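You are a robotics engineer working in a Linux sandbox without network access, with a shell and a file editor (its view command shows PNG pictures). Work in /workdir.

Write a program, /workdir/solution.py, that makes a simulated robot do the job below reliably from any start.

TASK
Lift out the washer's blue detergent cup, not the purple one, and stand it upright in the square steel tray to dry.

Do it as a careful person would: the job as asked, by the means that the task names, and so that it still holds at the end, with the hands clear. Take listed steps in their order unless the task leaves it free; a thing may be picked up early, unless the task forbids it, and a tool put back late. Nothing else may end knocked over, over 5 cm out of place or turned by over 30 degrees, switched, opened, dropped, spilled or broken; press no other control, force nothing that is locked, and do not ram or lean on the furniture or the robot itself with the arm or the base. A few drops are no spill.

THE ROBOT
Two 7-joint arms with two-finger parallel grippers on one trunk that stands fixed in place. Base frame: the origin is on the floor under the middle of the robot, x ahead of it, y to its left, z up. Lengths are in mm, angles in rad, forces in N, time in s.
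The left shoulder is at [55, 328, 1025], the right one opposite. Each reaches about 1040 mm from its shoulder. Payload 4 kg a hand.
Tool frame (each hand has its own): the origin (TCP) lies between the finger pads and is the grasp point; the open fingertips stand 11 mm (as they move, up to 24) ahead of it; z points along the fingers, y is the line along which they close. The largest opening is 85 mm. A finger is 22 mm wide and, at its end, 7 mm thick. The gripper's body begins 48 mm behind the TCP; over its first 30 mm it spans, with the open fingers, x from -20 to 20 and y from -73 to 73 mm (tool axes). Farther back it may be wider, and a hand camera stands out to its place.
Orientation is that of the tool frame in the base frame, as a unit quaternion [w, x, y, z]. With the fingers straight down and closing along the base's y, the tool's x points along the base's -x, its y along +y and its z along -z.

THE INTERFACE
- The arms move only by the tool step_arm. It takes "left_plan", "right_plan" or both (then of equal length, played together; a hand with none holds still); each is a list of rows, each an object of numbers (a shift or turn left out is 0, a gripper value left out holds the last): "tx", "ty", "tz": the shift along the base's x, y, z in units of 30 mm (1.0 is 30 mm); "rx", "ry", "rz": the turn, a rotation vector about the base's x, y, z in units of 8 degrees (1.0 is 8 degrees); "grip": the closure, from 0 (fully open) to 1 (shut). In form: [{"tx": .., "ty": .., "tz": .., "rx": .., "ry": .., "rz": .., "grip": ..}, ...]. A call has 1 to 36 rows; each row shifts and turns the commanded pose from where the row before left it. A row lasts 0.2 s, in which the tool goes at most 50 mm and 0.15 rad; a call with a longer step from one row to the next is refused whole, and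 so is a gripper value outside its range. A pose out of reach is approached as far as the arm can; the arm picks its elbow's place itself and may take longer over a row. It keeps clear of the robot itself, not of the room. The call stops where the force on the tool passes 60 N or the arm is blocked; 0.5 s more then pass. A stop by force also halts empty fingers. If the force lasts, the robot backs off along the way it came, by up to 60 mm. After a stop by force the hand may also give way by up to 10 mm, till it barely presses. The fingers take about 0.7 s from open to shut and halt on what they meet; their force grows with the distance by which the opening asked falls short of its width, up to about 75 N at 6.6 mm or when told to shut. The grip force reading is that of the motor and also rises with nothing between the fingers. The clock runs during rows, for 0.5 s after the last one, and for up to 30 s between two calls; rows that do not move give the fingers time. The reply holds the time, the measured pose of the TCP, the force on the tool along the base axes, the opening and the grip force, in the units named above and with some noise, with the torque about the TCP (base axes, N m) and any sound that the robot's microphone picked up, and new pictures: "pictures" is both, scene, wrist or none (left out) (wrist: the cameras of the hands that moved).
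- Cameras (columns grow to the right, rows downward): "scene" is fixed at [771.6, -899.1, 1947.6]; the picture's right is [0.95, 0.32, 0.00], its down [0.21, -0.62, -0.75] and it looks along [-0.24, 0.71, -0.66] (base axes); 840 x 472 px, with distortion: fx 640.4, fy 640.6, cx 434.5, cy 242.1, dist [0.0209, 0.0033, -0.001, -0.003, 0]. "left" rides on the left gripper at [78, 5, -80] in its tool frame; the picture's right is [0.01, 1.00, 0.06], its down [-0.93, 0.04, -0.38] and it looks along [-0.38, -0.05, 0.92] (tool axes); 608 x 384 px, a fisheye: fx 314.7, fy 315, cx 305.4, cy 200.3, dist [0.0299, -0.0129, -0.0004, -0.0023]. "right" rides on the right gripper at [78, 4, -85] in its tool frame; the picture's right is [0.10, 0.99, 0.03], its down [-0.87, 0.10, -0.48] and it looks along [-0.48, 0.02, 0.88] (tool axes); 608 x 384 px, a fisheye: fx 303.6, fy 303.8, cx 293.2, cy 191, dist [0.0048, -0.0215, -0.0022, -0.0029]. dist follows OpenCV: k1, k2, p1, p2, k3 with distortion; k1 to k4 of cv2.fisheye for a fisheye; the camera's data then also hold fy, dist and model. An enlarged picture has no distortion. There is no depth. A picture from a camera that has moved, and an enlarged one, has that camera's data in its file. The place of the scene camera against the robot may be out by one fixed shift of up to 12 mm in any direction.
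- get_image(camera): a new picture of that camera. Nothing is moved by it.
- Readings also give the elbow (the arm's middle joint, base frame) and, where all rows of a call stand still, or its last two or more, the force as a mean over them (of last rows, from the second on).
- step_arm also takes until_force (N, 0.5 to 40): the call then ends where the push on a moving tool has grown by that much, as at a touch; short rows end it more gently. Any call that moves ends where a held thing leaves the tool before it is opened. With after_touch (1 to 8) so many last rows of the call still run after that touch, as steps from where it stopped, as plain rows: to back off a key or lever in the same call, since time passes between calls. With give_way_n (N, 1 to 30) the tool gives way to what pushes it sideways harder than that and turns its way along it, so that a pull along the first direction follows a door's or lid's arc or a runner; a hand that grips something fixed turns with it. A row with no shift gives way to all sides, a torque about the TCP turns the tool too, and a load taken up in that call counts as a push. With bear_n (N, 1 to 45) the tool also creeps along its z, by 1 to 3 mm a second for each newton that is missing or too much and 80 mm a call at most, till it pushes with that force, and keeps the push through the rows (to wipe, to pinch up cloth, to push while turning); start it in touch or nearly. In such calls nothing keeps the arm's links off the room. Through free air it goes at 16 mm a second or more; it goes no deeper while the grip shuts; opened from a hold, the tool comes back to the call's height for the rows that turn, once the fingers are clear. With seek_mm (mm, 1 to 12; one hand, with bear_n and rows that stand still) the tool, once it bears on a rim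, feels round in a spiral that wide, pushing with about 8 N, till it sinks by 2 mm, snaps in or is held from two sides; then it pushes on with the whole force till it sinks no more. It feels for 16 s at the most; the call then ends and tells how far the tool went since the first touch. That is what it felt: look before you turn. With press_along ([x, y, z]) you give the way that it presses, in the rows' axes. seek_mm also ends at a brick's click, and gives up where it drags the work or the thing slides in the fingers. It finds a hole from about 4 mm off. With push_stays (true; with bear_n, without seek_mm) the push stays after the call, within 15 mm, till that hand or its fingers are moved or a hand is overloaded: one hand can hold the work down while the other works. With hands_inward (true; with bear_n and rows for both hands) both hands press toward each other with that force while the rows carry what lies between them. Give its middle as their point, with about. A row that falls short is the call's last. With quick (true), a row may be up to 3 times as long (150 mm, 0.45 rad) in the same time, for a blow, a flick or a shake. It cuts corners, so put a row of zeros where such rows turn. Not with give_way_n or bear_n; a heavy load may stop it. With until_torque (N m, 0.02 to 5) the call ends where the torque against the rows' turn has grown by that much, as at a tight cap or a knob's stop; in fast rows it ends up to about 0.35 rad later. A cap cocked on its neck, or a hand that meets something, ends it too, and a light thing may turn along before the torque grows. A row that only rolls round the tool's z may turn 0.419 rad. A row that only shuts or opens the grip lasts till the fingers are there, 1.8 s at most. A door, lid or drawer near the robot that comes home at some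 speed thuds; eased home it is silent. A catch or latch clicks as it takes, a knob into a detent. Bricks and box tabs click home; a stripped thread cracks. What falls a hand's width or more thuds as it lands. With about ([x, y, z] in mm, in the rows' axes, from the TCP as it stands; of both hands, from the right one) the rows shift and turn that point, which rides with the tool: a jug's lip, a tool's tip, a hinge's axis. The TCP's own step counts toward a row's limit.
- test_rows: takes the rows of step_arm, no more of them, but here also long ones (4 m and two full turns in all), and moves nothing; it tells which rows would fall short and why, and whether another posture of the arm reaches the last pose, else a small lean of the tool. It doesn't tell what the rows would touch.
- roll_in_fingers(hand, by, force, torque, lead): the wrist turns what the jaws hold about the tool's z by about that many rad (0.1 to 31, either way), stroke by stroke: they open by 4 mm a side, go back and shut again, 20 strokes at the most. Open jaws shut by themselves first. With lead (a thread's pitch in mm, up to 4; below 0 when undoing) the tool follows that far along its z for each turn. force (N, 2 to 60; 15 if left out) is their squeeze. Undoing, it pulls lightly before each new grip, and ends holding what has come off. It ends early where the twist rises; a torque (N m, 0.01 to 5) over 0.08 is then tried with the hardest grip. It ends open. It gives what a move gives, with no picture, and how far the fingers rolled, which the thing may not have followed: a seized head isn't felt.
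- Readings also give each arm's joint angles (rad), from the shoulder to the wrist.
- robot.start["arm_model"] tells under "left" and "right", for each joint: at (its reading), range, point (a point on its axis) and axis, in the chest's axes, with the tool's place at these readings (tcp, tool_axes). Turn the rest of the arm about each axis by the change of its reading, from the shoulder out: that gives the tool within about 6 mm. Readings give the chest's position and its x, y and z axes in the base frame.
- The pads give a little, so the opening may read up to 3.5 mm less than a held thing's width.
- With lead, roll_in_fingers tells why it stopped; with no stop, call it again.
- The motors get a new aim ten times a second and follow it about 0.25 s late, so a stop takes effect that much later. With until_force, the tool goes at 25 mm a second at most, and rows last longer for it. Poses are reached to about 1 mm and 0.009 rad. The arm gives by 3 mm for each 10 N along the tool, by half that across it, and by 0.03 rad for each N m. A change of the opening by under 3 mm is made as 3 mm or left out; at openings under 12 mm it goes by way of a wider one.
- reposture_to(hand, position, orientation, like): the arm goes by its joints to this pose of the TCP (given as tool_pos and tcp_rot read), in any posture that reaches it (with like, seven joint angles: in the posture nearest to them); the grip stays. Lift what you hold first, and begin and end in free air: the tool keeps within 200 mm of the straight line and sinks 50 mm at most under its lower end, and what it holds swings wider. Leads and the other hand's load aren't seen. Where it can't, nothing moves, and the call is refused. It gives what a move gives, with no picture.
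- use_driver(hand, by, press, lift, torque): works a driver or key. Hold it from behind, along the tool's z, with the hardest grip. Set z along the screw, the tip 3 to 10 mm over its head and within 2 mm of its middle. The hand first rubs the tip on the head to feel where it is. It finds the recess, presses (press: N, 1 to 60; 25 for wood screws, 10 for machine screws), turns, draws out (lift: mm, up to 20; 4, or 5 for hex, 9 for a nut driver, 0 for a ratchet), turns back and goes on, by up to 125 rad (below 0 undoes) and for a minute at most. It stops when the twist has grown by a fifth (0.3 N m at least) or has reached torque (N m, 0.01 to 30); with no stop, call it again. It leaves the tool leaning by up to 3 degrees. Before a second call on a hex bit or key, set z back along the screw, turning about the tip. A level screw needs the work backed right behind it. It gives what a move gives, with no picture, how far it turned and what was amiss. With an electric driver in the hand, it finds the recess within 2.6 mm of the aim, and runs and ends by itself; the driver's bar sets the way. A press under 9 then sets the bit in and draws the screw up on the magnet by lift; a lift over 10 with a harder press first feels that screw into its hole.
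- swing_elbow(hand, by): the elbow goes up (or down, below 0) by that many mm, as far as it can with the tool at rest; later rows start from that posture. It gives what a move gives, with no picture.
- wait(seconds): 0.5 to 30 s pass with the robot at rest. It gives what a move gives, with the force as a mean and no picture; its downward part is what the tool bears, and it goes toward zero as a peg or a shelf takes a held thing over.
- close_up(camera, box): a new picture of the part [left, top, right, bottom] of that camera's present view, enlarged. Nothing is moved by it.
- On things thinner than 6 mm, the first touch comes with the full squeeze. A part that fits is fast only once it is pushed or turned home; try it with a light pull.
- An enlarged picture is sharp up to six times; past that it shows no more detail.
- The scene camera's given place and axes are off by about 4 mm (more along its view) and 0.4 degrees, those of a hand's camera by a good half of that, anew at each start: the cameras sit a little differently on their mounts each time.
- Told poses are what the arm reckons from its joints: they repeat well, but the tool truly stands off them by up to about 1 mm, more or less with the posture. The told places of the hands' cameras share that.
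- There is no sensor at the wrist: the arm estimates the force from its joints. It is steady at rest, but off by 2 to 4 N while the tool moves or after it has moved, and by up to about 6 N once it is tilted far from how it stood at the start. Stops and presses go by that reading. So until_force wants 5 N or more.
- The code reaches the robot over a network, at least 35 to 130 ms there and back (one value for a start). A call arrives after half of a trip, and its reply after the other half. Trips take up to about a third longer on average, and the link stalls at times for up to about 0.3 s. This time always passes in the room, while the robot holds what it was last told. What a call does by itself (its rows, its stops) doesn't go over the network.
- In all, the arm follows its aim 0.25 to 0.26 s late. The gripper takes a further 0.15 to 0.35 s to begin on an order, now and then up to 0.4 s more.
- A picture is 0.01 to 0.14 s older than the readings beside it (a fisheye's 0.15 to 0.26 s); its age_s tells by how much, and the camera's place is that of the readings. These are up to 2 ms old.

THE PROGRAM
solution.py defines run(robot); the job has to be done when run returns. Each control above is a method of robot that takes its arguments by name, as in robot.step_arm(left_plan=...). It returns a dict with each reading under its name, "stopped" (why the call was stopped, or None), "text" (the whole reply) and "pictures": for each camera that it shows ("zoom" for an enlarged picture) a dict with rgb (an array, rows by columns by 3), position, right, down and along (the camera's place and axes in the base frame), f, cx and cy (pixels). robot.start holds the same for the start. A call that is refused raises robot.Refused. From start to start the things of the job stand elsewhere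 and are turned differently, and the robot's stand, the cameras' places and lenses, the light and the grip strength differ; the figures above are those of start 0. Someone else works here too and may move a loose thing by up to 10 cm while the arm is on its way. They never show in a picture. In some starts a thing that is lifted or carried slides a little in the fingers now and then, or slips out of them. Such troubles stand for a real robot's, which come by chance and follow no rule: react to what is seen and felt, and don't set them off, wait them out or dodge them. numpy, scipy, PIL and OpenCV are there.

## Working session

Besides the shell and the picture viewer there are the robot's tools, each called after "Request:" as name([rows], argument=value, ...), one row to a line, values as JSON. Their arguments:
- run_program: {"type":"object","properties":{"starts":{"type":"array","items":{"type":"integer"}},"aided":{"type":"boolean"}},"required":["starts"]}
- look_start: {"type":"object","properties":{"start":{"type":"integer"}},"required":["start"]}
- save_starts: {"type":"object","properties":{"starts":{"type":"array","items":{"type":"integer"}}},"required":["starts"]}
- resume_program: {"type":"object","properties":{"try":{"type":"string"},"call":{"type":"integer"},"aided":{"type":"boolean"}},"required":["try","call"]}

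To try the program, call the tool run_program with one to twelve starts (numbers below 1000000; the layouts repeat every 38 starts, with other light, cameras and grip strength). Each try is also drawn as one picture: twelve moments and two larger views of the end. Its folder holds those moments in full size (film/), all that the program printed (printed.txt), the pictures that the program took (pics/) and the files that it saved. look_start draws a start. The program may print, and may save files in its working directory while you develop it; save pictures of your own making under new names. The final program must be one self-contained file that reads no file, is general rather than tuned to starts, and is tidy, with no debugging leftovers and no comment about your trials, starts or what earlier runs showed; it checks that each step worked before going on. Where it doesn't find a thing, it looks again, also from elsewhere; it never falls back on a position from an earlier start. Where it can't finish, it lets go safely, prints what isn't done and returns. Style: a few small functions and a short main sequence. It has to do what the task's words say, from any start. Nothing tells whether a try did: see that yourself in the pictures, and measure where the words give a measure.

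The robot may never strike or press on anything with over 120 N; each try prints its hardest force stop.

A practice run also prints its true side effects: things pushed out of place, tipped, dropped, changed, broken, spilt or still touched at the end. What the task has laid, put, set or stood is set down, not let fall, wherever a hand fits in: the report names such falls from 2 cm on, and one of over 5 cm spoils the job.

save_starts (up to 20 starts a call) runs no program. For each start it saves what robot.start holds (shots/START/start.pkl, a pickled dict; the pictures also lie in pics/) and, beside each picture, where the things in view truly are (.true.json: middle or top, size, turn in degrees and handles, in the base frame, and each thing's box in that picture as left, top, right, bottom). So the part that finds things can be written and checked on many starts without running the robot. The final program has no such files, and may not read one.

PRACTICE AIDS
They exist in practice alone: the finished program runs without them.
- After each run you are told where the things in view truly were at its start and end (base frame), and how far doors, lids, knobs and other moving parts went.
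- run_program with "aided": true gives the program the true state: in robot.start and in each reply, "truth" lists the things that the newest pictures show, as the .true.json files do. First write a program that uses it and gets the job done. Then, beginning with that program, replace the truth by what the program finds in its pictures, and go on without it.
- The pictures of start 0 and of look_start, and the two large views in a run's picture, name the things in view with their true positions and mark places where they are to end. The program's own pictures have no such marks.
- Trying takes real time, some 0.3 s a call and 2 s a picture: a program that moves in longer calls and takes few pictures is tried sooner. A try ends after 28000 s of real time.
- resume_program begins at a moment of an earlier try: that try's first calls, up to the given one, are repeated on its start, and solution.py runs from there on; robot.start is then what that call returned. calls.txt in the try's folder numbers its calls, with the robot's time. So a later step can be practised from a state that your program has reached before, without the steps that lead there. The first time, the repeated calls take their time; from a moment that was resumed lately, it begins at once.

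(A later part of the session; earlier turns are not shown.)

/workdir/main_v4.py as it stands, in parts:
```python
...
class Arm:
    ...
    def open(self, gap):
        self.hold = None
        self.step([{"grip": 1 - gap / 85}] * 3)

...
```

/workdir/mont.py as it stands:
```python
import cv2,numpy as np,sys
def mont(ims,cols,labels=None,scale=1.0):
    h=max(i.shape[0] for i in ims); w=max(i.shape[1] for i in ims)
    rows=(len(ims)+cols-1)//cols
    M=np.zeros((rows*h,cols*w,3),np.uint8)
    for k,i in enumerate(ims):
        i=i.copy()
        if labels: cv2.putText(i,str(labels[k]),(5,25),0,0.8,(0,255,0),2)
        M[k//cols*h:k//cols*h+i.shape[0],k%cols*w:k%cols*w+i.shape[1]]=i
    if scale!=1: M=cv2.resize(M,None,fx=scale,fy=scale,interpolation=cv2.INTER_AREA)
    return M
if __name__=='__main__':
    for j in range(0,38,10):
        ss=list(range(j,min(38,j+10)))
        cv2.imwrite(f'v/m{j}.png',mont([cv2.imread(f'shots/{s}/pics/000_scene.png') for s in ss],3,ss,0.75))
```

Request:
run_program(starts=[4028,4029,4030,4031,4032,4033,4034,4035,4036,4037])

```text
start 4028: the program ran to its end; ended at 86 s after 44 calls; force stops 0; side effects: none; picture: runs/037_start4028/film.png
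truly, at the start (base frame, mm): detergent cup middle [746.0, 45.0, 1244.0], turned -139.0 degrees; steel tray middle [611.0, -484.0, 1342.0], turned -116.0 degrees; washer door middle [645.0, -184.0, 895.0], turned to 0.0 degrees (shut 0.0, open 105.0)
truly, at the end (base frame, mm): detergent cup middle [611.0, -485.0, 1356.0], turned 163.0 degrees; steel tray middle [611.0, -484.0, 1342.0], turned -116.0 degrees
truly, parts that move: washer door turns from 0 (shut) to 105 (open) degrees: 0 at the start, 0 to 0 on the way, 0 at the end; washer program dial turns from 0 (shut) to 280 (open) degrees: 0 at the start, 0 to 0 on the way, 0 at the end; washer dispenser drawer slides from 0 (shut) to 215 (open) mm: 189.8 at the start, 189.4 to 189.8 on the way, 189.4 at the end; washer power button slides from 0 (shut) to 2 (open) mm: -0 at the start, -0 to -0 on the way, -0 at the end; dryer water drawer slides from 0 (shut) to 215 (open) mm: 0 at the start, 0 to 0 on the way, 0 at the end
The blue cup stands upright in the tray.

start 4029: the program ran to its end; ended at 76 s after 44 calls; force stops 0; side effects: none; picture: runs/037_start4029/film.png
truly, at the start (base frame, mm): detergent cup middle [783.0, 163.0, 1248.0], turned -135.0 degrees; steel tray middle [853.0, -188.0, 1345.0], turned 24.0 degrees; washer program dial middle [547.0, -234.0, 1264.0], turned to 0.0 degrees (shut 0.0, open 280.0); dryer door middle [214.0, -565.0, 899.0], turned to 0.0 degrees (shut 0.0, open 105.0); washer dispenser drawer middle [768.0, 182.0, 1248.0], slid to 210.2 (shut 0.0, open 215.0)
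truly, at the end (base frame, mm): detergent cup middle [851.0, -190.0, 1360.0], turned -176.0 degrees; steel tray middle [853.0, -188.0, 1345.0], turned 24.0 degrees; washer program dial middle [547.0, -234.0, 1264.0], turned to 0.0 degrees (shut 0.0, open 280.0); washer start button middle [650.0, -143.0, 1235.0], slid to -0.0 (shut 0.0, open 2.0); washer signal button middle [690.0, -103.0, 1235.0], slid to -0.0 (shut 0.0, open 2.0); washer spin speed button middle [721.0, -73.0, 1235.0], slid to -0.0 (shut 0.0, open 2.0); washer temperature button middle [752.0, -43.0, 1235.0], slid to -0.0 (shut 0.0, open 2.0); washer dispenser drawer middle [767.0, 184.0, 1248.0], slid to 212.3 (shut 0.0, open 215.0)
truly, parts that move: washer program dial turns from 0 (shut) to 280 (open) degrees: 0 at the start, 0 to 0 on the way, 0 at the end; dryer door turns from 0 (shut) to 105 (open) degrees: 0 at the start, 0 to 0 on the way, 0 at the end; washer dispenser drawer slides from 0 (shut) to 215 (open) mm: 210.2 at the start, 210.2 to 212.3 on the way, 212.3 at the end; washer temperature button slides from 0 (shut) to 2 (open) mm: -0 at the start, -0 to -0 on the way, -0 at the end; washer power button slides from 0 (shut) to 2 (open) mm: -0 at the start, -0 to -0 on the way, -0 at the end; washer spin speed button slides from 0 (shut) to 2 (open) mm: -0 at the start, -0 to -0 on the way, -0 at the end; washer door turns from 0 (shut) to 105 (open) degrees: 0 at the start, 0 to 0 on the way, 0 at the end; washer start button slides from 0 (shut) to 2 (open) mm: -0 at the start, -0 to -0 on the way, -0 at the end
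The blue cup stands upright in the tray.

start 4030: the program ran to its end; ended at 85 s after 44 calls; force stops 0; side effects: none; picture: runs/037_start4030/film.png
truly, at the start (base frame, mm): detergent cup middle [757.0, 189.0, 1240.0], turned -128.0 degrees; steel tray middle [772.0, -372.0, 1338.0], turned 154.0 degrees; washer program dial middle [558.0, -235.0, 1256.0], turned to 0.0 degrees (shut 0.0, open 280.0); dryer door middle [272.0, -608.0, 891.0], turned to 0.0 degrees (shut 0.0, open 105.0); washer dispenser drawer middle [728.0, 202.0, 1241.0], slid to 201.1 (shut 0.0, open 215.0)
truly, at the end (base frame, mm): detergent cup middle [772.0, -373.0, 1352.0], turned 178.0 degrees; steel tray middle [772.0, -372.0, 1338.0], turned 154.0 degrees; washer program dial middle [558.0, -235.0, 1256.0], turned to 0.0 degrees (shut 0.0, open 280.0); washer dispenser drawer middle [728.0, 202.0, 1241.0], slid to 201.1 (shut 0.0, open 215.0); washer signal button middle [682.0, -86.0, 1227.0], slid to -0.0 (shut 0.0, open 2.0); washer spin speed button middle [709.0, -52.0, 1227.0], slid to -0.0 (shut 0.0, open 2.0)
truly, parts that move: washer program dial turns from 0 (shut) to 280 (open) degrees: 0 at the start, 0 to 0 on the way, 0 at the end; dryer door turns from 0 (shut) to 105 (open) degrees: 0 at the start, 0 to 0 on the way, 0 at the end; washer dispenser drawer slides from 0 (shut) to 215 (open) mm: 201.1 at the start, 201.1 to 201.1 on the way, 201.1 at the end; washer start button slides from 0 (shut) to 2 (open) mm: -0 at the start, -0 to -0 on the way, -0 at the end; washer power button slides from 0 (shut) to 2 (open) mm: -0 at the start, -0 to -0 on the way, -0 at the end; washer door turns from 0 (shut) to 105 (open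) degrees: 0 at the start, 0 to 0 on the way, 0 at the end; washer signal button slides from 0 (shut) to 2 (open) mm: -0 at the start, -0 to -0 on the way, -0 at the end; washer spin speed button slides from 0 (shut) to 2 (open) mm: -0 at the start, -0 to -0 on the way, -0 at the end
The blue cup stands upright in the tray.

start 4031: the program ran to its end; ended at 74 s after 42 calls; force stops 0; side effects: none; picture: runs/037_start4031/film.png
truly, at the start (base frame, mm): detergent cup middle [721.0, 31.0, 1239.0], turned -142.0 degrees; steel tray middle [773.0, -350.0, 1336.0], turned 161.0 degrees; washer program dial middle [441.0, -325.0, 1255.0], turned to 0.0 degrees (shut 0.0, open 280.0); washer door middle [622.0, -196.0, 890.0], turned to 0.0 degrees (shut 0.0, open 105.0); washer dispenser drawer middle [709.0, 59.0, 1239.0], slid to 199.9 (shut 0.0, open 215.0)
truly, at the end (base frame, mm): detergent cup middle [754.0, -359.0, 1351.0], turned 171.0 degrees; steel tray middle [773.0, -350.0, 1336.0], turned 161.0 degrees; washer program dial middle [441.0, -325.0, 1255.0], turned to 0.0 degrees (shut 0.0, open 280.0); washer start button middle [552.0, -244.0, 1226.0], slid to -0.0 (shut 0.0, open 2.0); washer dispenser drawer middle [709.0, 59.0, 1239.0], slid to 200.0 (shut 0.0, open 215.0)
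truly, parts that move: washer program dial turns from 0 (shut) to 280 (open) degrees: 0 at the start, 0 to 0 on the way, 0 at the end; washer door turns from 0 (shut) to 105 (open) degrees: 0 at the start, 0 to 0 on the way, 0 at the end; washer dispenser drawer slides from 0 (shut) to 215 (open) mm: 199.9 at the start, 199.9 to 200 on the way, 200 at the end; washer power button slides from 0 (shut) to 2 (open) mm: -0 at the start, -0 to -0 on the way, -0 at the end; washer temperature button slides from 0 (shut) to 2 (open) mm: -0 at the start, -0 to -0 on the way, -0 at the end; washer start button slides from 0 (shut) to 2 (open) mm: -0 at the start, -0 to -0 on the way, -0 at the end
The blue cup stands upright in the tray.

start 4032: the program ran to its end; ended at 79 s after 44 calls; force stops 0; side effects: none; picture: runs/037_start4032/film.png
truly, at the start (base frame, mm): detergent cup middle [744.0, 126.0, 1240.0], turned -137.0 degrees; steel tray middle [907.0, -323.0, 1337.0], turned -27.0 degrees; washer program dial middle [501.0, -274.0, 1256.0], turned to 0.0 degrees (shut 0.0, open 280.0); washer door middle [669.0, -129.0, 891.0], turned to 0.0 degrees (shut 0.0, open 105.0); washer dispenser drawer middle [722.0, 144.0, 1240.0], slid to 215.0 (shut 0.0, open 215.0)
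truly, at the end (base frame, mm): detergent cup middle [883.0, -337.0, 1352.0], turned 166.0 degrees; steel tray middle [907.0, -323.0, 1337.0], turned -27.0 degrees; washer program dial middle [501.0, -274.0, 1256.0], turned to 0.0 degrees (shut 0.0, open 280.0); washer start button middle [604.0, -184.0, 1227.0], slid to -0.0 (shut 0.0, open 2.0); washer dispenser drawer middle [722.0, 144.0, 1240.0], slid to 215.0 (shut 0.0, open 215.0)
truly, parts that move: washer program dial turns from 0 (shut) to 280 (open) degrees: 0 at the start, 0 to 0 on the way, 0 at the end; washer door turns from 0 (shut) to 105 (open) degrees: 0 at the start, 0 to 0 on the way, 0 at the end; washer dispenser drawer slides from 0 (shut) to 215 (open) mm: 215 at the start, 215 to 215 on the way, 215 at the end; washer power button slides from 0 (shut) to 2 (open) mm: -0 at the start, -0 to -0 on the way, -0 at the end; washer temperature button slides from 0 (shut) to 2 (open) mm: -0 at the start, -0 to -0 on the way, -0 at the end; washer spin speed button slides from 0 (shut) to 2 (open) mm: -0 at the start, -0 to -0 on the way, -0 at the end; washer start button slides from 0 (shut) to 2 (open) mm: -0 at the start, -0 to -0 on the way, -0 at the end
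The blue cup stands upright in the tray.

start 4033: the program ran to its end; ended at 85 s after 44 calls; force stops 0; side effects: none; picture: runs/037_start4033/film.png
truly, at the start (base frame, mm): detergent cup middle [776.0, 225.0, 1238.0], turned -126.0 degrees; steel tray middle [838.0, -325.0, 1336.0], turned 59.0 degrees; dryer water drawer middle [474.0, -416.0, 1239.0], slid to 0.0 (shut 0.0, open 215.0); washer door middle [731.0, -25.0, 889.0], turned to 0.0 degrees (shut 0.0, open 105.0); washer dispenser drawer middle [757.0, 249.0, 1239.0], slid to 209.7 (shut 0.0, open 215.0)
truly, at the end (base frame, mm): detergent cup middle [836.0, -326.0, 1350.0], turned -177.0 degrees; steel tray middle [838.0, -325.0, 1336.0], turned 59.0 degrees; dryer water drawer middle [474.0, -416.0, 1239.0], slid to 0.0 (shut 0.0, open 215.0); washer program dial middle [580.0, -188.0, 1254.0], turned to 0.0 degrees (shut 0.0, open 280.0); washer start button middle [673.0, -86.0, 1225.0], slid to -0.0 (shut 0.0, open 2.0); washer dispenser drawer middle [756.0, 250.0, 1239.0], slid to 210.4 (shut 0.0, open 215.0); washer signal button middle [709.0, -42.0, 1225.0], slid to -0.0 (shut 0.0, open 2.0)
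truly, parts that move: dryer water drawer slides from 0 (shut) to 215 (open) mm: 0 at the start, 0 to 0 on the way, 0 at the end; washer door turns from 0 (shut) to 105 (open) degrees: 0 at the start, 0 to 0 on the way, 0 at the end; washer dispenser drawer slides from 0 (shut) to 215 (open) mm: 209.7 at the start, 209.7 to 210.4 on the way, 210.4 at the end; dryer door turns from 0 (shut) to 105 (open) degrees: 0 at the start, 0 to 0 on the way, 0 at the end; washer program dial turns from 0 (shut) to 280 (open) degrees: 0 at the start, 0 to 0 on the way, 0 at the end; washer temperature button slides from 0 (shut) to 2 (open) mm: -0 at the start, -0 to -0 on the way, -0 at the end; washer power button slides from 0 (shut) to 2 (open) mm: -0 at the start, -0 to -0 on the way, -0 at the end; washer start button slides from 0 (shut) to 2 (open) mm: -0 at the start, -0 to -0 on the way, -0 at the end
The blue cup stands upright in the tray.

start 4034: the program ran to its end; ended at 77 s after 44 calls; force stops 0; side effects: none; picture: runs/037_start4034/film.png
truly, at the start (base frame, mm): detergent cup middle [713.0, 121.0, 1238.0], turned -135.0 degrees; steel tray middle [870.0, -396.0, 1335.0], turned -54.0 degrees; washer door middle [631.0, -118.0, 889.0], turned to 0.0 degrees (shut 0.0, open 105.0); washer dispenser drawer middle [692.0, 142.0, 1238.0], slid to 195.1 (shut 0.0, open 215.0)
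truly, at the end (base frame, mm): detergent cup middle [857.0, -392.0, 1350.0], turned 168.0 degrees; steel tray middle [870.0, -396.0, 1335.0], turned -54.0 degrees; washer dispenser drawer middle [692.0, 142.0, 1238.0], slid to 195.1 (shut 0.0, open 215.0)
truly, parts that move: washer door turns from 0 (shut) to 105 (open) degrees: 0 at the start, 0 to 0 on the way, 0 at the end; washer dispenser drawer slides from 0 (shut) to 215 (open) mm: 195.1 at the start, 195.1 to 195.1 on the way, 195.1 at the end; washer temperature button slides from 0 (shut) to 2 (open) mm: -0 at the start, -0 to -0 on the way, -0 at the end; washer power button slides from 0 (shut) to 2 (open) mm: -0 at the start, -0 to -0 on the way, -0 at the end
The blue cup stands upright in the tray.

start 4035: the program ran to its end; ended at 82 s after 44 calls; force stops 0; side effects: none; picture: runs/037_start4035/film.png
truly, at the start (base frame, mm): detergent cup middle [748.0, 121.0, 1246.0], turned -134.0 degrees; steel tray middle [794.0, -139.0, 1343.0], turned 40.0 degrees; dryer water drawer middle [396.0, -482.0, 1246.0], slid to 0.0 (shut 0.0, open 215.0); washer signal button middle [655.0, -125.0, 1233.0], slid to -0.0 (shut 0.0, open 2.0); dryer door middle [196.0, -604.0, 897.0], turned to 0.0 degrees (shut 0.0, open 105.0); washer spin speed button middle [685.0, -94.0, 1233.0], slid to -0.0 (shut 0.0, open 2.0); washer dispenser drawer middle [735.0, 151.0, 1246.0], slid to 193.8 (shut 0.0, open 215.0); washer door middle [679.0, -110.0, 897.0], turned to 0.0 degrees (shut 0.0, open 105.0); washer temperature button middle [715.0, -64.0, 1233.0], slid to -0.0 (shut 0.0, open 2.0)
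truly, at the end (base frame, mm): detergent cup middle [786.0, -136.0, 1358.0], turned -173.0 degrees; steel tray middle [794.0, -139.0, 1343.0], turned 40.0 degrees; washer program dial middle [517.0, -262.0, 1262.0], turned to 0.0 degrees (shut 0.0, open 280.0); washer start button middle [617.0, -167.0, 1233.0], slid to -0.0 (shut 0.0, open 2.0); washer signal button middle [655.0, -125.0, 1233.0], slid to -0.0 (shut 0.0, open 2.0); washer spin speed button middle [685.0, -94.0, 1233.0], slid to -0.0 (shut 0.0, open 2.0); washer temperature button middle [715.0, -64.0, 1233.0], slid to -0.0 (shut 0.0, open 2.0); washer power button middle [748.0, -30.0, 1233.0], slid to -0.0 (shut 0.0, open 2.0); washer dispenser drawer middle [735.0, 151.0, 1246.0], slid to 193.8 (shut 0.0, open 215.0)
truly, parts that move: dryer water drawer slides from 0 (shut) to 215 (open) mm: 0 at the start, 0 to 0 on the way, 0 at the end; washer signal button slides from 0 (shut) to 2 (open) mm: -0 at the start, -0 to -0 on the way, -0 at the end; dryer door turns from 0 (shut) to 105 (open) degrees: 0 at the start, 0 to 0 on the way, 0 at the end; washer spin speed button slides from 0 (shut) to 2 (open) mm: -0 at the start, -0 to -0 on the way, -0 at the end; washer dispenser drawer slides from 0 (shut) to 215 (open) mm: 193.8 at the start, 193.8 to 193.8 on the way, 193.8 at the end; washer door turns from 0 (shut) to 105 (open) degrees: 0 at the start, 0 to 0 on the way, 0 at the end; washer temperature button slides from 0 (shut) to 2 (open) mm: -0 at the start, -0 to -0 on the way, -0 at the end; washer power button slides from 0 (shut) to 2 (open) mm: -0 at the start, -0 to -0 on the way, -0 at the end
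The blue cup stands upright in the tray.

start 4036: the program ran to its end; ended at 81 s after 44 calls; force stops 0; side effects: none; picture: runs/037_start4036/film.png
truly, at the start (base frame, mm): detergent cup middle [734.0, 184.0, 1244.0], turned -134.0 degrees; steel tray middle [789.0, -277.0, 1342.0], turned -20.0 degrees; washer program dial middle [500.0, -212.0, 1260.0], turned to 0.0 degrees (shut 0.0, open 280.0); dryer water drawer middle [379.0, -433.0, 1244.0], slid to 0.0 (shut 0.0, open 215.0); washer dispenser drawer middle [712.0, 205.0, 1244.0], slid to 199.0 (shut 0.0, open 215.0); dryer door middle [179.0, -555.0, 895.0], turned to 0.0 degrees (shut 0.0, open 105.0); washer door middle [661.0, -59.0, 895.0], turned to 0.0 degrees (shut 0.0, open 105.0)
truly, at the end (base frame, mm): detergent cup middle [787.0, -279.0, 1356.0], turned 180.0 degrees; steel tray middle [789.0, -277.0, 1342.0], turned -20.0 degrees; washer program dial middle [500.0, -212.0, 1260.0], turned to 0.0 degrees (shut 0.0, open 280.0); dryer water drawer middle [379.0, -433.0, 1244.0], slid to 0.0 (shut 0.0, open 215.0); washer dispenser drawer middle [712.0, 205.0, 1244.0], slid to 199.4 (shut 0.0, open 215.0)
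truly, parts that move: washer program dial turns from 0 (shut) to 280 (open) degrees: 0 at the start, 0 to 0 on the way, 0 at the end; dryer water drawer slides from 0 (shut) to 215 (open) mm: 0 at the start, 0 to 0 on the way, 0 at the end; washer dispenser drawer slides from 0 (shut) to 215 (open) mm: 199 at the start, 199 to 199.4 on the way, 199.4 at the end; dryer door turns from 0 (shut) to 105 (open) degrees: 0 at the start, 0 to 0 on the way, 0 at the end; washer door turns from 0 (shut) to 105 (open) degrees: 0 at the start, 0 to 0 on the way, 0 at the end; washer power button slides from 0 (shut) to 2 (open) mm: -0 at the start, -0 to -0 on the way, -0 at the end; washer temperature button slides from 0 (shut) to 2 (open) mm: -0 at the start, -0 to -0 on the way, -0 at the end
The blue cup stands upright in the tray.

start 4037: the program ran to its end; ended at 79 s after 44 calls; force stops 0; side effects: none; picture: runs/037_start4037/film.png
truly, at the start (base frame, mm): detergent cup middle [748.0, 175.0, 1251.0], turned -129.0 degrees; steel tray middle [712.0, -277.0, 1348.0], turned 130.0 degrees; washer program dial middle [547.0, -238.0, 1267.0], turned to 0.0 degrees (shut 0.0, open 280.0); dryer door middle [258.0, -608.0, 902.0], turned to 0.0 degrees (shut 0.0, open 105.0); washer dispenser drawer middle [725.0, 194.0, 1251.0], slid to 195.6 (shut 0.0, open 215.0)
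truly, at the end (base frame, mm): detergent cup middle [712.0, -277.0, 1363.0], turned -173.0 degrees; steel tray middle [712.0, -277.0, 1348.0], turned 130.0 degrees; washer program dial middle [547.0, -238.0, 1267.0], turned to 0.0 degrees (shut 0.0, open 280.0); washer spin speed button middle [699.0, -56.0, 1238.0], slid to -0.0 (shut 0.0, open 2.0); washer dispenser drawer middle [725.0, 194.0, 1251.0], slid to 195.6 (shut 0.0, open 215.0); washer temperature button middle [726.0, -22.0, 1238.0], slid to -0.0 (shut 0.0, open 2.0)
truly, parts that move: washer program dial turns from 0 (shut) to 280 (open) degrees: 0 at the start, 0 to 0 on the way, 0 at the end; dryer door turns from 0 (shut) to 105 (open) degrees: 0 at the start, 0 to 0 on the way, 0 at the end; washer dispenser drawer slides from 0 (shut) to 215 (open) mm: 195.6 at the start, 195.6 to 195.6 on the way, 195.6 at the end; washer temperature button slides from 0 (shut) to 2 (open) mm: -0 at the start, -0 to -0 on the way, -0 at the end; washer power button slides from 0 (shut) to 2 (open) mm: -0 at the start, -0 to -0 on the way, -0 at the end; washer door turns from 0 (shut) to 105 (open) degrees: 0 at the start, 0 to 0 on the way, 0 at the end; dryer water drawer slides from 0 (shut) to 215 (open) mm: 0 at the start, 0 to 0 on the way, 0 at the end; washer spin speed button slides from 0 (shut) to 2 (open) mm: -0 at the start, -0 to -0 on the way, -0 at the end
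The blue cup stands upright in the tray.
```

View /workdir/runs/037_start4032/film.png

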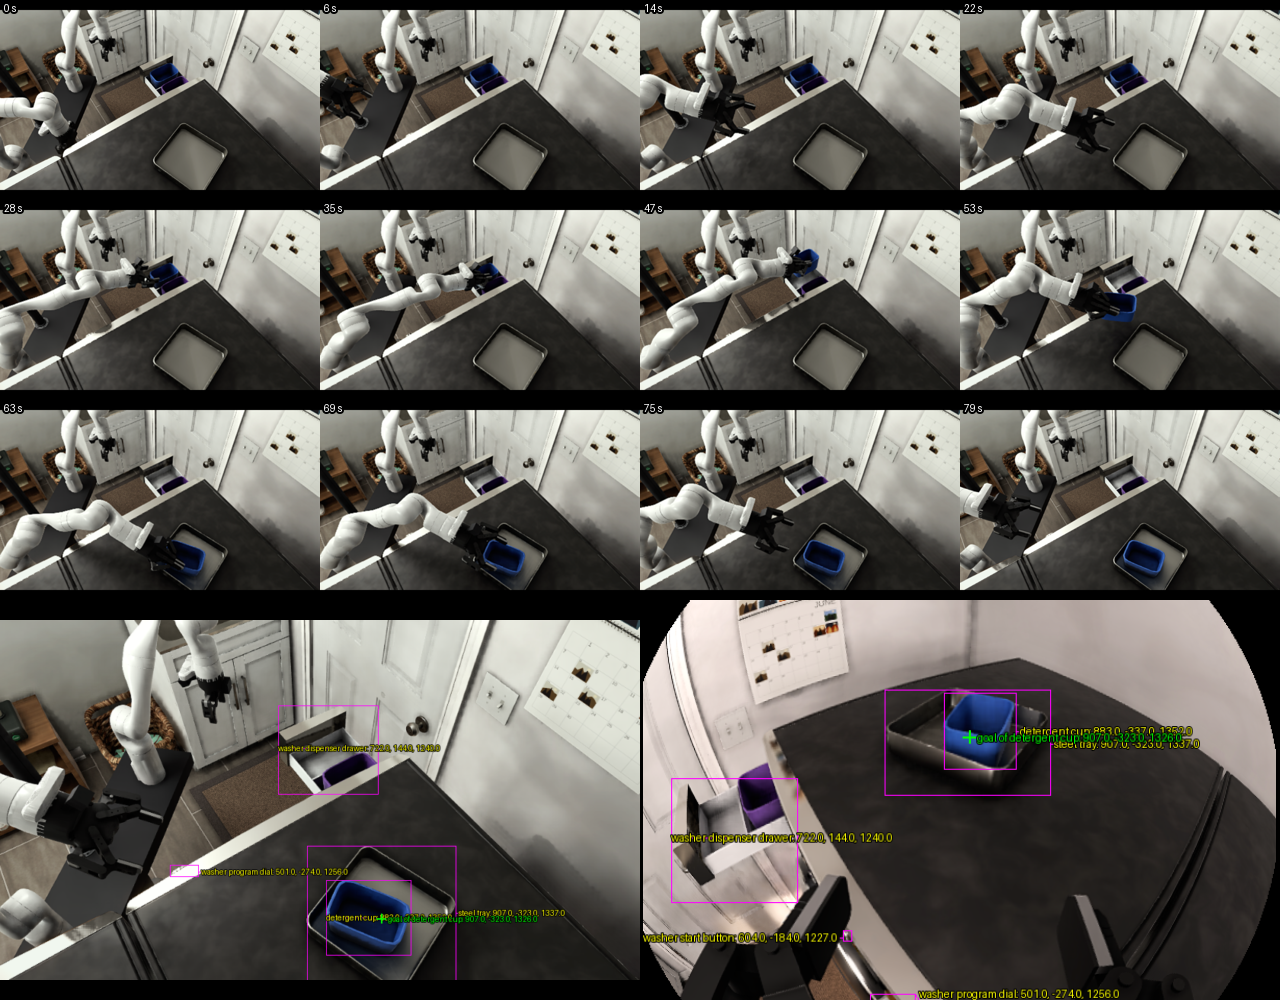

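Request:
run_program(starts=[4038,4039,4040,4041,4042,4043,4044,4045,4046])

```text
start 4038: the program ran to its end; ended at 76 s after 43 calls; force stops 0; side effects: none; picture: runs/038_start4038/film.png
truly, at the start (base frame, mm): detergent cup middle [814.0, 186.0, 1238.0], turned -136.0 degrees; steel tray middle [876.0, -356.0, 1335.0], turned -23.0 degrees; dryer water drawer middle [446.0, -411.0, 1238.0], slid to 0.0 (shut 0.0, open 215.0); washer program dial middle [578.0, -196.0, 1254.0], turned to 0.0 degrees (shut 0.0, open 280.0); dryer door middle [241.0, -523.0, 889.0], turned to 0.0 degrees (shut 0.0, open 105.0)
truly, at the end (base frame, mm): detergent cup middle [877.0, -355.0, 1350.0], turned 170.0 degrees; steel tray middle [876.0, -356.0, 1335.0], turned -23.0 degrees; washer program dial middle [578.0, -196.0, 1254.0], turned to 0.0 degrees (shut 0.0, open 280.0)
truly, parts that move: dryer water drawer slides from 0 (shut) to 215 (open) mm: 0 at the start, 0 to 0 on the way, 0 at the end; washer program dial turns from 0 (shut) to 280 (open) degrees: 0 at the start, 0 to 0 on the way, 0 at the end; dryer door turns from 0 (shut) to 105 (open) degrees: 0 at the start, 0 to 0 on the way, 0 at the end; washer dispenser drawer slides from 0 (shut) to 215 (open) mm: 209.3 at the start, 209.3 to 209.5 on the way, 209.5 at the end; washer temperature button slides from 0 (shut) to 2 (open) mm: -0 at the start, -0 to -0 on the way, -0 at the end; washer power button slides from 0 (shut) to 2 (open) mm: -0 at the start, -0 to -0 on the way, -0 at the end; washer door turns from 0 (shut) to 105 (open) degrees: 0 at the start, 0 to 0 on the way, 0 at the end
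The blue cup stands upright in the tray.

start 4039: the program ran to its end; ended at 87 s after 44 calls; force stops 0; side effects: none; picture: runs/038_start4039/film.png
truly, at the start (base frame, mm): detergent cup middle [665.0, -398.0, 1240.0], turned -177.0 degrees; steel tray middle [613.0, -649.0, 1338.0], turned -57.0 degrees; washer program dial middle [222.0, -521.0, 1256.0], turned to 0.0 degrees (shut 0.0, open 280.0); washer door middle [444.0, -521.0, 891.0], turned to 0.0 degrees (shut 0.0, open 105.0); washer dispenser drawer middle [664.0, -368.0, 1240.0], slid to 195.7 (shut 0.0, open 215.0); softener cup middle [670.0, -500.0, 1240.0], turned -177.0 degrees
truly, at the end (base frame, mm): detergent cup middle [613.0, -649.0, 1352.0], turned 142.0 degrees; steel tray middle [613.0, -649.0, 1338.0], turned -57.0 degrees; washer program dial middle [222.0, -521.0, 1256.0], turned to 0.0 degrees (shut 0.0, open 280.0); softener cup middle [670.0, -500.0, 1240.0], turned -177.0 degrees; washer dispenser drawer middle [664.0, -368.0, 1240.0], slid to 195.8 (shut 0.0, open 215.0)
truly, parts that move: washer program dial turns from 0 (shut) to 280 (open) degrees: 0 at the start, 0 to 0 on the way, 0 at the end; washer door turns from 0 (shut) to 105 (open) degrees: 0 at the start, 0 to 0 on the way, 0 at the end; washer dispenser drawer slides from 0 (shut) to 215 (open) mm: 195.7 at the start, 195.7 to 195.8 on the way, 195.8 at the end; dryer water drawer slides from 0 (shut) to 215 (open) mm: 0 at the start, 0 to 0 on the way, 0 at the end; washer power button slides from 0 (shut) to 2 (open) mm: -0 at the start, -0 to -0 on the way, -0 at the end; washer temperature button slides from 0 (shut) to 2 (open) mm: -0 at the start, -0 to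 -0 on the way, -0 at the end
The blue cup stands upright in the tray.

start 4040: the program ran to its end; ended at 81 s after 44 calls; force stops 0; side effects: none; picture: runs/038_start4040/film.png
truly, at the start (base frame, mm): detergent cup middle [753.0, 214.0, 1232.0], turned -129.0 degrees; steel tray middle [872.0, -33.0, 1330.0], turned 134.0 degrees; washer program dial middle [543.0, -212.0, 1248.0], turned to 0.0 degrees (shut 0.0, open 280.0); dryer water drawer middle [440.0, -442.0, 1233.0], slid to 0.0 (shut 0.0, open 215.0); washer dispenser drawer middle [721.0, 222.0, 1233.0], slid to 200.9 (shut 0.0, open 215.0); dryer door middle [251.0, -580.0, 883.0], turned to 0.0 degrees (shut 0.0, open 105.0)
truly, at the end (base frame, mm): detergent cup middle [850.0, -31.0, 1344.0], turned -166.0 degrees; steel tray middle [871.0, -32.0, 1330.0], turned 134.0 degrees; washer program dial middle [543.0, -212.0, 1248.0], turned to 0.0 degrees (shut 0.0, open 280.0); washer start button middle [634.0, -109.0, 1219.0], slid to -0.0 (shut 0.0, open 2.0); washer signal button middle [670.0, -65.0, 1219.0], slid to -0.0 (shut 0.0, open 2.0); washer spin speed button middle [697.0, -31.0, 1219.0], slid to -0.0 (shut 0.0, open 2.0); dryer water drawer middle [440.0, -442.0, 1233.0], slid to 0.0 (shut 0.0, open 215.0); washer dispenser drawer middle [721.0, 222.0, 1233.0], slid to 200.9 (shut 0.0, open 215.0); washer temperature button middle [724.0, 2.0, 1219.0], slid to -0.0 (shut 0.0, open 2.0); washer power button middle [755.0, 38.0, 1219.0], slid to -0.0 (shut 0.0, open 2.0)
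truly, parts that move: washer program dial turns from 0 (shut) to 280 (open) degrees: 0 at the start, 0 to 0 on the way, 0 at the end; dryer water drawer slides from 0 (shut) to 215 (open) mm: 0 at the start, 0 to 0 on the way, 0 at the end; washer dispenser drawer slides from 0 (shut) to 215 (open) mm: 200.9 at the start, 200.9 to 200.9 on the way, 200.9 at the end; dryer door turns from 0 (shut) to 105 (open) degrees: 0 at the start, 0 to 0 on the way, 0 at the end; washer power button slides from 0 (shut) to 2 (open) mm: -0 at the start, -0 to -0 on the way, -0 at the end; washer temperature button slides from 0 (shut) to 2 (open) mm: -0 at the start, -0 to -0 on the way, -0 at the end; washer start button slides from 0 (shut) to 2 (open) mm: -0 at the start, -0 to -0 on the way, -0 at the end; washer signal button slides from 0 (shut) to 2 (open) mm: -0 at the start, -0 to -0 on the way, -0 at the end
The blue cup stands upright in the tray.

start 4041: the program ran to its end; ended at 121 s after 70 calls; force stops 0; side effects: none; picture: runs/038_start4041/film.png
truly, at the start (base frame, mm): detergent cup middle [788.0, 94.0, 1247.0], turned -140.0 degrees; steel tray middle [875.0, -311.0, 1345.0], turned 167.0 degrees; washer program dial middle [512.0, -276.0, 1263.0], turned to 0.0 degrees (shut 0.0, open 280.0); dryer water drawer middle [368.0, -482.0, 1247.0], slid to 0.0 (shut 0.0, open 215.0); washer door middle [689.0, -142.0, 898.0], turned to 0.0 degrees (shut 0.0, open 105.0); dryer door middle [156.0, -581.0, 898.0], turned to 0.0 degrees (shut 0.0, open 105.0)
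truly, at the end (base frame, mm): detergent cup middle [868.0, -308.0, 1359.0], turned 175.0 degrees; steel tray middle [875.0, -311.0, 1345.0], turned 167.0 degrees; washer program dial middle [512.0, -276.0, 1263.0], turned to 0.0 degrees (shut 0.0, open 280.0); washer start button middle [621.0, -192.0, 1234.0], slid to -0.0 (shut 0.0, open 2.0); dryer water drawer middle [368.0, -482.0, 1247.0], slid to 0.0 (shut 0.0, open 215.0); washer spin speed button middle [697.0, -127.0, 1234.0], slid to -0.0 (shut 0.0, open 2.0)
truly, parts that move: washer program dial turns from 0 (shut) to 280 (open) degrees: 0 at the start, 0 to 0 on the way, 0 at the end; dryer water drawer slides from 0 (shut) to 215 (open) mm: 0 at the start, 0 to 0 on the way, 0 at the end; washer door turns from 0 (shut) to 105 (open) degrees: 0 at the start, 0 to 0 on the way, 0 at the end; dryer door turns from 0 (shut) to 105 (open) degrees: 0 at the start, 0 to 0 on the way, 0 at the end; washer dispenser drawer slides from 0 (shut) to 215 (open) mm: 201.4 at the start, 201.4 to 201.5 on the way, 201.5 at the end; washer power button slides from 0 (shut) to 2 (open) mm: -0 at the start, -0 to -0 on the way, -0 at the end; washer temperature button slides from 0 (shut) to 2 (open) mm: -0 at the start, -0 to -0 on the way, -0 at the end; washer start button slides from 0 (shut) to 2 (open) mm: -0 at the start, -0 to -0 on the way, -0 at the end
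The blue cup stands upright in the tray.

start 4042: the program ran to its end; ended at 79 s after 42 calls; force stops 0; side effects: none; picture: runs/038_start4042/film.png
truly, at the start (base frame, mm): detergent cup middle [821.0, 88.0, 1242.0], turned -141.0 degrees; steel tray middle [861.0, -337.0, 1339.0], turned 40.0 degrees; washer door middle [700.0, -148.0, 893.0], turned to 0.0 degrees (shut 0.0, open 105.0)
truly, at the end (base frame, mm): detergent cup middle [852.0, -338.0, 1354.0], turned 172.0 degrees; steel tray middle [861.0, -337.0, 1339.0], turned 40.0 degrees; washer program dial middle [519.0, -277.0, 1258.0], turned to 0.0 degrees (shut 0.0, open 280.0)
truly, parts that move: washer door turns from 0 (shut) to 105 (open) degrees: 0 at the start, 0 to 0 on the way, 0 at the end; washer dispenser drawer slides from 0 (shut) to 215 (open) mm: 192.4 at the start, 192.4 to 192.4 on the way, 192.4 at the end; washer power button slides from 0 (shut) to 2 (open) mm: -0 at the start, -0 to -0 on the way, -0 at the end; washer program dial turns from 0 (shut) to 280 (open) degrees: 0 at the start, 0 to 0 on the way, 0 at the end
The blue cup stands upright in the tray.

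start 4043: the program ran to its end; ended at 84 s after 42 calls; force stops 0; side effects: none; picture: runs/038_start4043/film.png
truly, at the start (base frame, mm): detergent cup middle [751.0, 121.0, 1252.0], turned -132.0 degrees; steel tray middle [853.0, -278.0, 1349.0], turned 167.0 degrees; dryer water drawer middle [405.0, -500.0, 1252.0], slid to 0.0 (shut 0.0, open 215.0); washer program dial middle [521.0, -276.0, 1268.0], turned to 0.0 degrees (shut 0.0, open 280.0); dryer power button middle [280.0, -550.0, 1239.0], slid to -0.0 (shut 0.0, open 2.0); washer start button middle [617.0, -178.0, 1239.0], slid to -0.0 (shut 0.0, open 2.0); washer signal button middle [655.0, -136.0, 1239.0], slid to -0.0 (shut 0.0, open 2.0); washer spin speed button middle [684.0, -104.0, 1239.0], slid to -0.0 (shut 0.0, open 2.0); dryer door middle [208.0, -626.0, 903.0], turned to 0.0 degrees (shut 0.0, open 105.0); washer dispenser drawer middle [729.0, 141.0, 1252.0], slid to 192.1 (shut 0.0, open 215.0); washer door middle [678.0, -119.0, 903.0], turned to 0.0 degrees (shut 0.0, open 105.0); washer temperature button middle [713.0, -72.0, 1239.0], slid to -0.0 (shut 0.0, open 2.0)
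truly, at the end (base frame, mm): detergent cup middle [837.0, -288.0, 1364.0], turned 177.0 degrees; steel tray middle [853.0, -278.0, 1349.0], turned 167.0 degrees; washer program dial middle [521.0, -276.0, 1268.0], turned to 0.0 degrees (shut 0.0, open 280.0); washer start button middle [617.0, -178.0, 1239.0], slid to -0.0 (shut 0.0, open 2.0); dryer water drawer middle [405.0, -500.0, 1252.0], slid to 0.0 (shut 0.0, open 215.0); washer signal button middle [655.0, -136.0, 1239.0], slid to -0.0 (shut 0.0, open 2.0); washer spin speed button middle [684.0, -104.0, 1239.0], slid to -0.0 (shut 0.0, open 2.0); washer temperature button middle [713.0, -72.0, 1239.0], slid to -0.0 (shut 0.0, open 2.0); dryer power button middle [280.0, -550.0, 1239.0], slid to -0.0 (shut 0.0, open 2.0); washer dispenser drawer middle [729.0, 141.0, 1252.0], slid to 192.2 (shut 0.0, open 215.0); washer power button middle [746.0, -38.0, 1239.0], slid to -0.0 (shut 0.0, open 2.0)
truly, parts that move: dryer water drawer slides from 0 (shut) to 215 (open) mm: 0 at the start, 0 to 0 on the way, 0 at the end; washer program dial turns from 0 (shut) to 280 (open) degrees: 0 at the start, 0 to 0 on the way, 0 at the end; dryer power button slides from 0 (shut) to 2 (open) mm: -0 at the start, -0 to -0 on the way, -0 at the end; washer start button slides from 0 (shut) to 2 (open) mm: -0 at the start, -0 to -0 on the way, -0 at the end; washer signal button slides from 0 (shut) to 2 (open) mm: -0 at the start, -0 to -0 on the way, -0 at the end; washer spin speed button slides from 0 (shut) to 2 (open) mm: -0 at the start, -0 to -0 on the way, -0 at the end; dryer door turns from 0 (shut) to 105 (open) degrees: 0 at the start, 0 to 0 on the way, 0 at the end; washer dispenser drawer slides from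 0 (shut) to 215 (open) mm: 192.1 at the start, 192.1 to 192.2 on the way, 192.2 at the end
The blue cup stands upright in the tray.

start 4044: the program ran to its end; ended at 83 s after 43 calls; force stops 0; side effects: none; picture: runs/038_start4044/film.png
truly, at the start (base frame, mm): detergent cup middle [796.0, 86.0, 1247.0], turned -146.0 degrees; steel tray middle [930.0, -358.0, 1345.0], turned -104.0 degrees; dryer water drawer middle [393.0, -509.0, 1248.0], slid to 0.0 (shut 0.0, open 215.0); washer program dial middle [533.0, -299.0, 1263.0], turned to 0.0 degrees (shut 0.0, open 280.0); dryer door middle [184.0, -613.0, 898.0], turned to 0.0 degrees (shut 0.0, open 105.0); washer door middle [707.0, -161.0, 898.0], turned to 0.0 degrees (shut 0.0, open 105.0); washer temperature button middle [747.0, -119.0, 1234.0], slid to -0.0 (shut 0.0, open 2.0)
truly, at the end (base frame, mm): detergent cup middle [912.0, -363.0, 1359.0], turned 163.0 degrees; steel tray middle [930.0, -358.0, 1345.0], turned -104.0 degrees; washer program dial middle [533.0, -299.0, 1263.0], turned to 0.0 degrees (shut 0.0, open 280.0); dryer water drawer middle [393.0, -509.0, 1248.0], slid to 0.0 (shut 0.0, open 215.0); washer spin speed button middle [715.0, -147.0, 1234.0], slid to -0.0 (shut 0.0, open 2.0); washer temperature button middle [747.0, -119.0, 1234.0], slid to -0.0 (shut 0.0, open 2.0)
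truly, parts that move: dryer water drawer slides from 0 (shut) to 215 (open) mm: 0 at the start, 0 to 0 on the way, 0 at the end; washer program dial turns from 0 (shut) to 280 (open) degrees: 0 at the start, 0 to 0 on the way, 0 at the end; dryer door turns from 0 (shut) to 105 (open) degrees: 0 at the start, 0 to 0 on the way, 0 at the end; washer door turns from 0 (shut) to 105 (open) degrees: 0 at the start, 0 to 0 on the way, 0 at the end; washer temperature button slides from 0 (shut) to 2 (open) mm: -0 at the start, -0 to -0 on the way, -0 at the end; washer dispenser drawer slides from 0 (shut) to 215 (open) mm: 209.2 at the start, 209.2 to 210 on the way, 210 at the end; washer power button slides from 0 (shut) to 2 (open) mm: -0 at the start, -0 to -0 on the way, -0 at the end; washer spin speed button slides from 0 (shut) to 2 (open) mm: -0 at the start, -0 to -0 on the way, -0 at the end
The blue cup stands upright in the tray.

start 4045: the program ran to its end; ended at 107 s after 61 calls; force stops 0; side effects: none; picture: runs/038_start4045/film.png
truly, at the start (base frame, mm): detergent cup middle [754.0, 90.0, 1234.0], turned -140.0 degrees; steel tray middle [738.0, -299.0, 1331.0], turned -98.0 degrees; washer program dial middle [489.0, -288.0, 1250.0], turned to 0.0 degrees (shut 0.0, open 280.0); washer door middle [668.0, -157.0, 885.0], turned to 0.0 degrees (shut 0.0, open 105.0); washer dispenser drawer middle [741.0, 112.0, 1234.0], slid to 215.0 (shut 0.0, open 215.0)
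truly, at the end (base frame, mm): detergent cup middle [735.0, -297.0, 1346.0], turned 179.0 degrees; steel tray middle [738.0, -299.0, 1331.0], turned -98.0 degrees; washer program dial middle [489.0, -288.0, 1250.0], turned to 0.0 degrees (shut 0.0, open 280.0); washer start button middle [599.0, -206.0, 1221.0], slid to -0.0 (shut 0.0, open 2.0); washer signal button middle [643.0, -170.0, 1221.0], slid to -0.0 (shut 0.0, open 2.0); washer spin speed button middle [676.0, -142.0, 1221.0], slid to -0.0 (shut 0.0, open 2.0); washer dispenser drawer middle [741.0, 112.0, 1234.0], slid to 215.0 (shut 0.0, open 215.0)
truly, parts that move: washer program dial turns from 0 (shut) to 280 (open) degrees: 0 at the start, 0 to 0 on the way, 0 at the end; washer door turns from 0 (shut) to 105 (open) degrees: 0 at the start, 0 to 0 on the way, 0 at the end; washer dispenser drawer slides from 0 (shut) to 215 (open) mm: 215 at the start, 215 to 215 on the way, 215 at the end; washer temperature button slides from 0 (shut) to 2 (open) mm: -0 at the start, -0 to -0 on the way, -0 at the end; washer power button slides from 0 (shut) to 2 (open) mm: -0 at the start, -0 to -0 on the way, -0 at the end; washer spin speed button slides from 0 (shut) to 2 (open) mm: -0 at the start, -0 to -0 on the way, -0 at the end; washer signal button slides from 0 (shut) to 2 (open) mm: -0 at the start, -0 to -0 on the way, -0 at the end; washer start button slides from 0 (shut) to 2 (open) mm: -0 at the start, -0 to -0 on the way, -0 at the end
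Setback: the fingers did not get down over the cup's wall
The blue cup stands upright in the tray.

start 4046: the program ran to its end; ended at 75 s after 42 calls; force stops 0; side effects: none; picture: runs/038_start4046/film.png
truly, at the start (base frame, mm): detergent cup middle [777.0, 139.0, 1238.0], turned -136.0 degrees; steel tray middle [835.0, -208.0, 1335.0], turned -12.0 degrees; washer program dial middle [527.0, -247.0, 1254.0], turned to 0.0 degrees (shut 0.0, open 280.0); washer dispenser drawer middle [756.0, 161.0, 1238.0], slid to 197.5 (shut 0.0, open 215.0); dryer door middle [194.0, -578.0, 889.0], turned to 0.0 degrees (shut 0.0, open 105.0); washer door middle [694.0, -100.0, 889.0], turned to 0.0 degrees (shut 0.0, open 105.0)
truly, at the end (base frame, mm): detergent cup middle [835.0, -209.0, 1350.0], turned -179.0 degrees; steel tray middle [835.0, -208.0, 1335.0], turned -12.0 degrees; washer program dial middle [527.0, -247.0, 1254.0], turned to 0.0 degrees (shut 0.0, open 280.0); washer start button middle [629.0, -155.0, 1225.0], slid to -0.0 (shut 0.0, open 2.0); washer signal button middle [670.0, -115.0, 1225.0], slid to -0.0 (shut 0.0, open 2.0); washer spin speed button middle [701.0, -85.0, 1225.0], slid to -0.0 (shut 0.0, open 2.0); washer temperature button middle [732.0, -56.0, 1225.0], slid to -0.0 (shut 0.0, open 2.0); washer dispenser drawer middle [756.0, 161.0, 1238.0], slid to 197.5 (shut 0.0, open 215.0); washer power button middle [766.0, -23.0, 1225.0], slid to -0.0 (shut 0.0, open 2.0)
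truly, parts that move: washer program dial turns from 0 (shut) to 280 (open) degrees: 0 at the start, 0 to 0 on the way, 0 at the end; washer dispenser drawer slides from 0 (shut) to 215 (open) mm: 197.5 at the start, 197.5 to 197.5 on the way, 197.5 at the end; dryer door turns from 0 (shut) to 105 (open) degrees: 0 at the start, 0 to 0 on the way, 0 at the end; washer door turns from 0 (shut) to 105 (open) degrees: 0 at the start, 0 to 0 on the way, 0 at the end; washer power button slides from 0 (shut) to 2 (open) mm: -0 at the start, -0 to -0 on the way, -0 at the end; washer temperature button slides from 0 (shut) to 2 (open) mm: -0 at the start, -0 to -0 on the way, -0 at the end; washer start button slides from 0 (shut) to 2 (open) mm: -0 at the start, -0 to -0 on the way, -0 at the end; washer signal button slides from 0 (shut) to 2 (open) mm: -0 at the start, -0 to -0 on the way, -0 at the end
The blue cup stands upright in the tray.
```

View /workdir/runs/038_start4041/film.png

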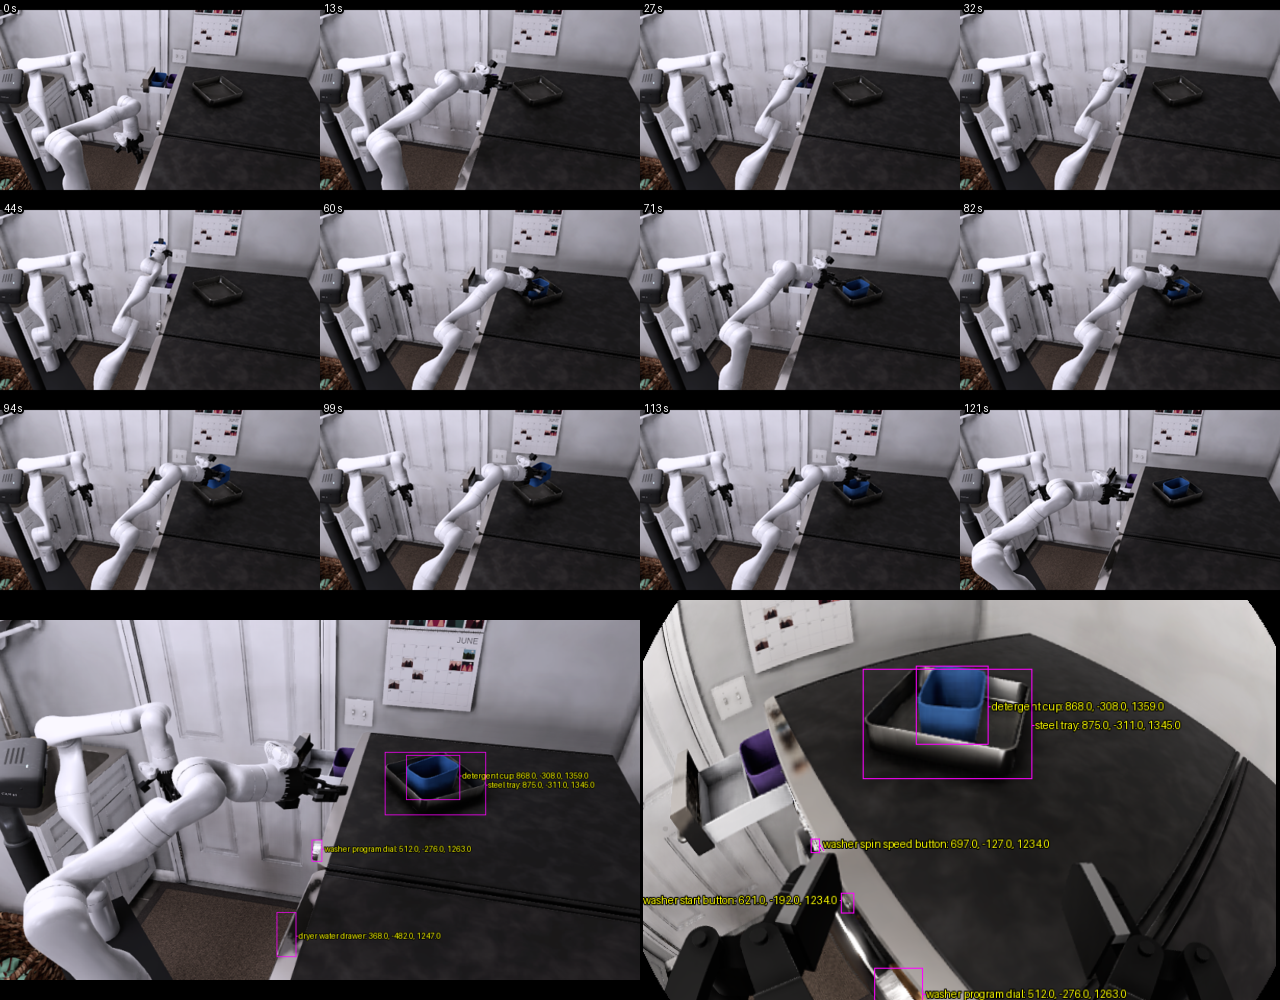

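```bash
cd /workdir && python3 - <<'E'
from mont import mont
from PIL import Image
import numpy as np,glob,os
fs=sorted(glob.glob('runs/038_start4041/pics/*_right.png'))[4:]
print([os.path.basename(f)[:3] for f in fs])
Image.fromarray(mont([np.array(Image.open(f).convert('RGB')) for f in fs[:6]],2,[os.path.basename(f)[:3] for f in fs],0.9)).save('v/a4041.png')
E
tr '\n' ';' < runs/038_start4041/calls.txt | sed 's/ s step_arm//g; s/ s get_image/P/g'
```

```text
['017', '035', '047', '049', '052', '054', '071', '083', '085']
1 2.6 s close_up;2 3.6;3 6.2;4 11.0;5 13.2;6 14.0 s swing_elbow;7 15.9 s reposture_to;8 16.0P;9 17.0;10 17.0P;11 20.9;12 20.9P;13 22.8;14 22.9P;15 25.4;16 26.9;17 29.4;18 31.2;19 32.1;20 33.5;21 36.2;22 37.0;23 38.5;24 40.0;25 42.1;26 44.0;27 48.1;28 48.2P;29 51.0;30 52.8;31 59.9;32 61.4;33 62.9;34 63.9;35 65.8;36 67.3;37 67.4P;38 68.9;39 68.9P;40 71.1;41 71.1P;42 73.3;43 73.4P;44 75.7;45 77.4;46 80.7;47 82.4;48 83.3;49 84.7;50 87.2;51 88.0;52 89.7;53 91.8;54 93.7;55 96.0;56 96.1P;57 98.9;58 100.0;59 106.8;60 108.4;61 109.7;62 110.8;63 112.8;64 114.5;65 114.5P;66 116.2;67 116.2P;68 117.5;69 118.6;70 120.7;
```

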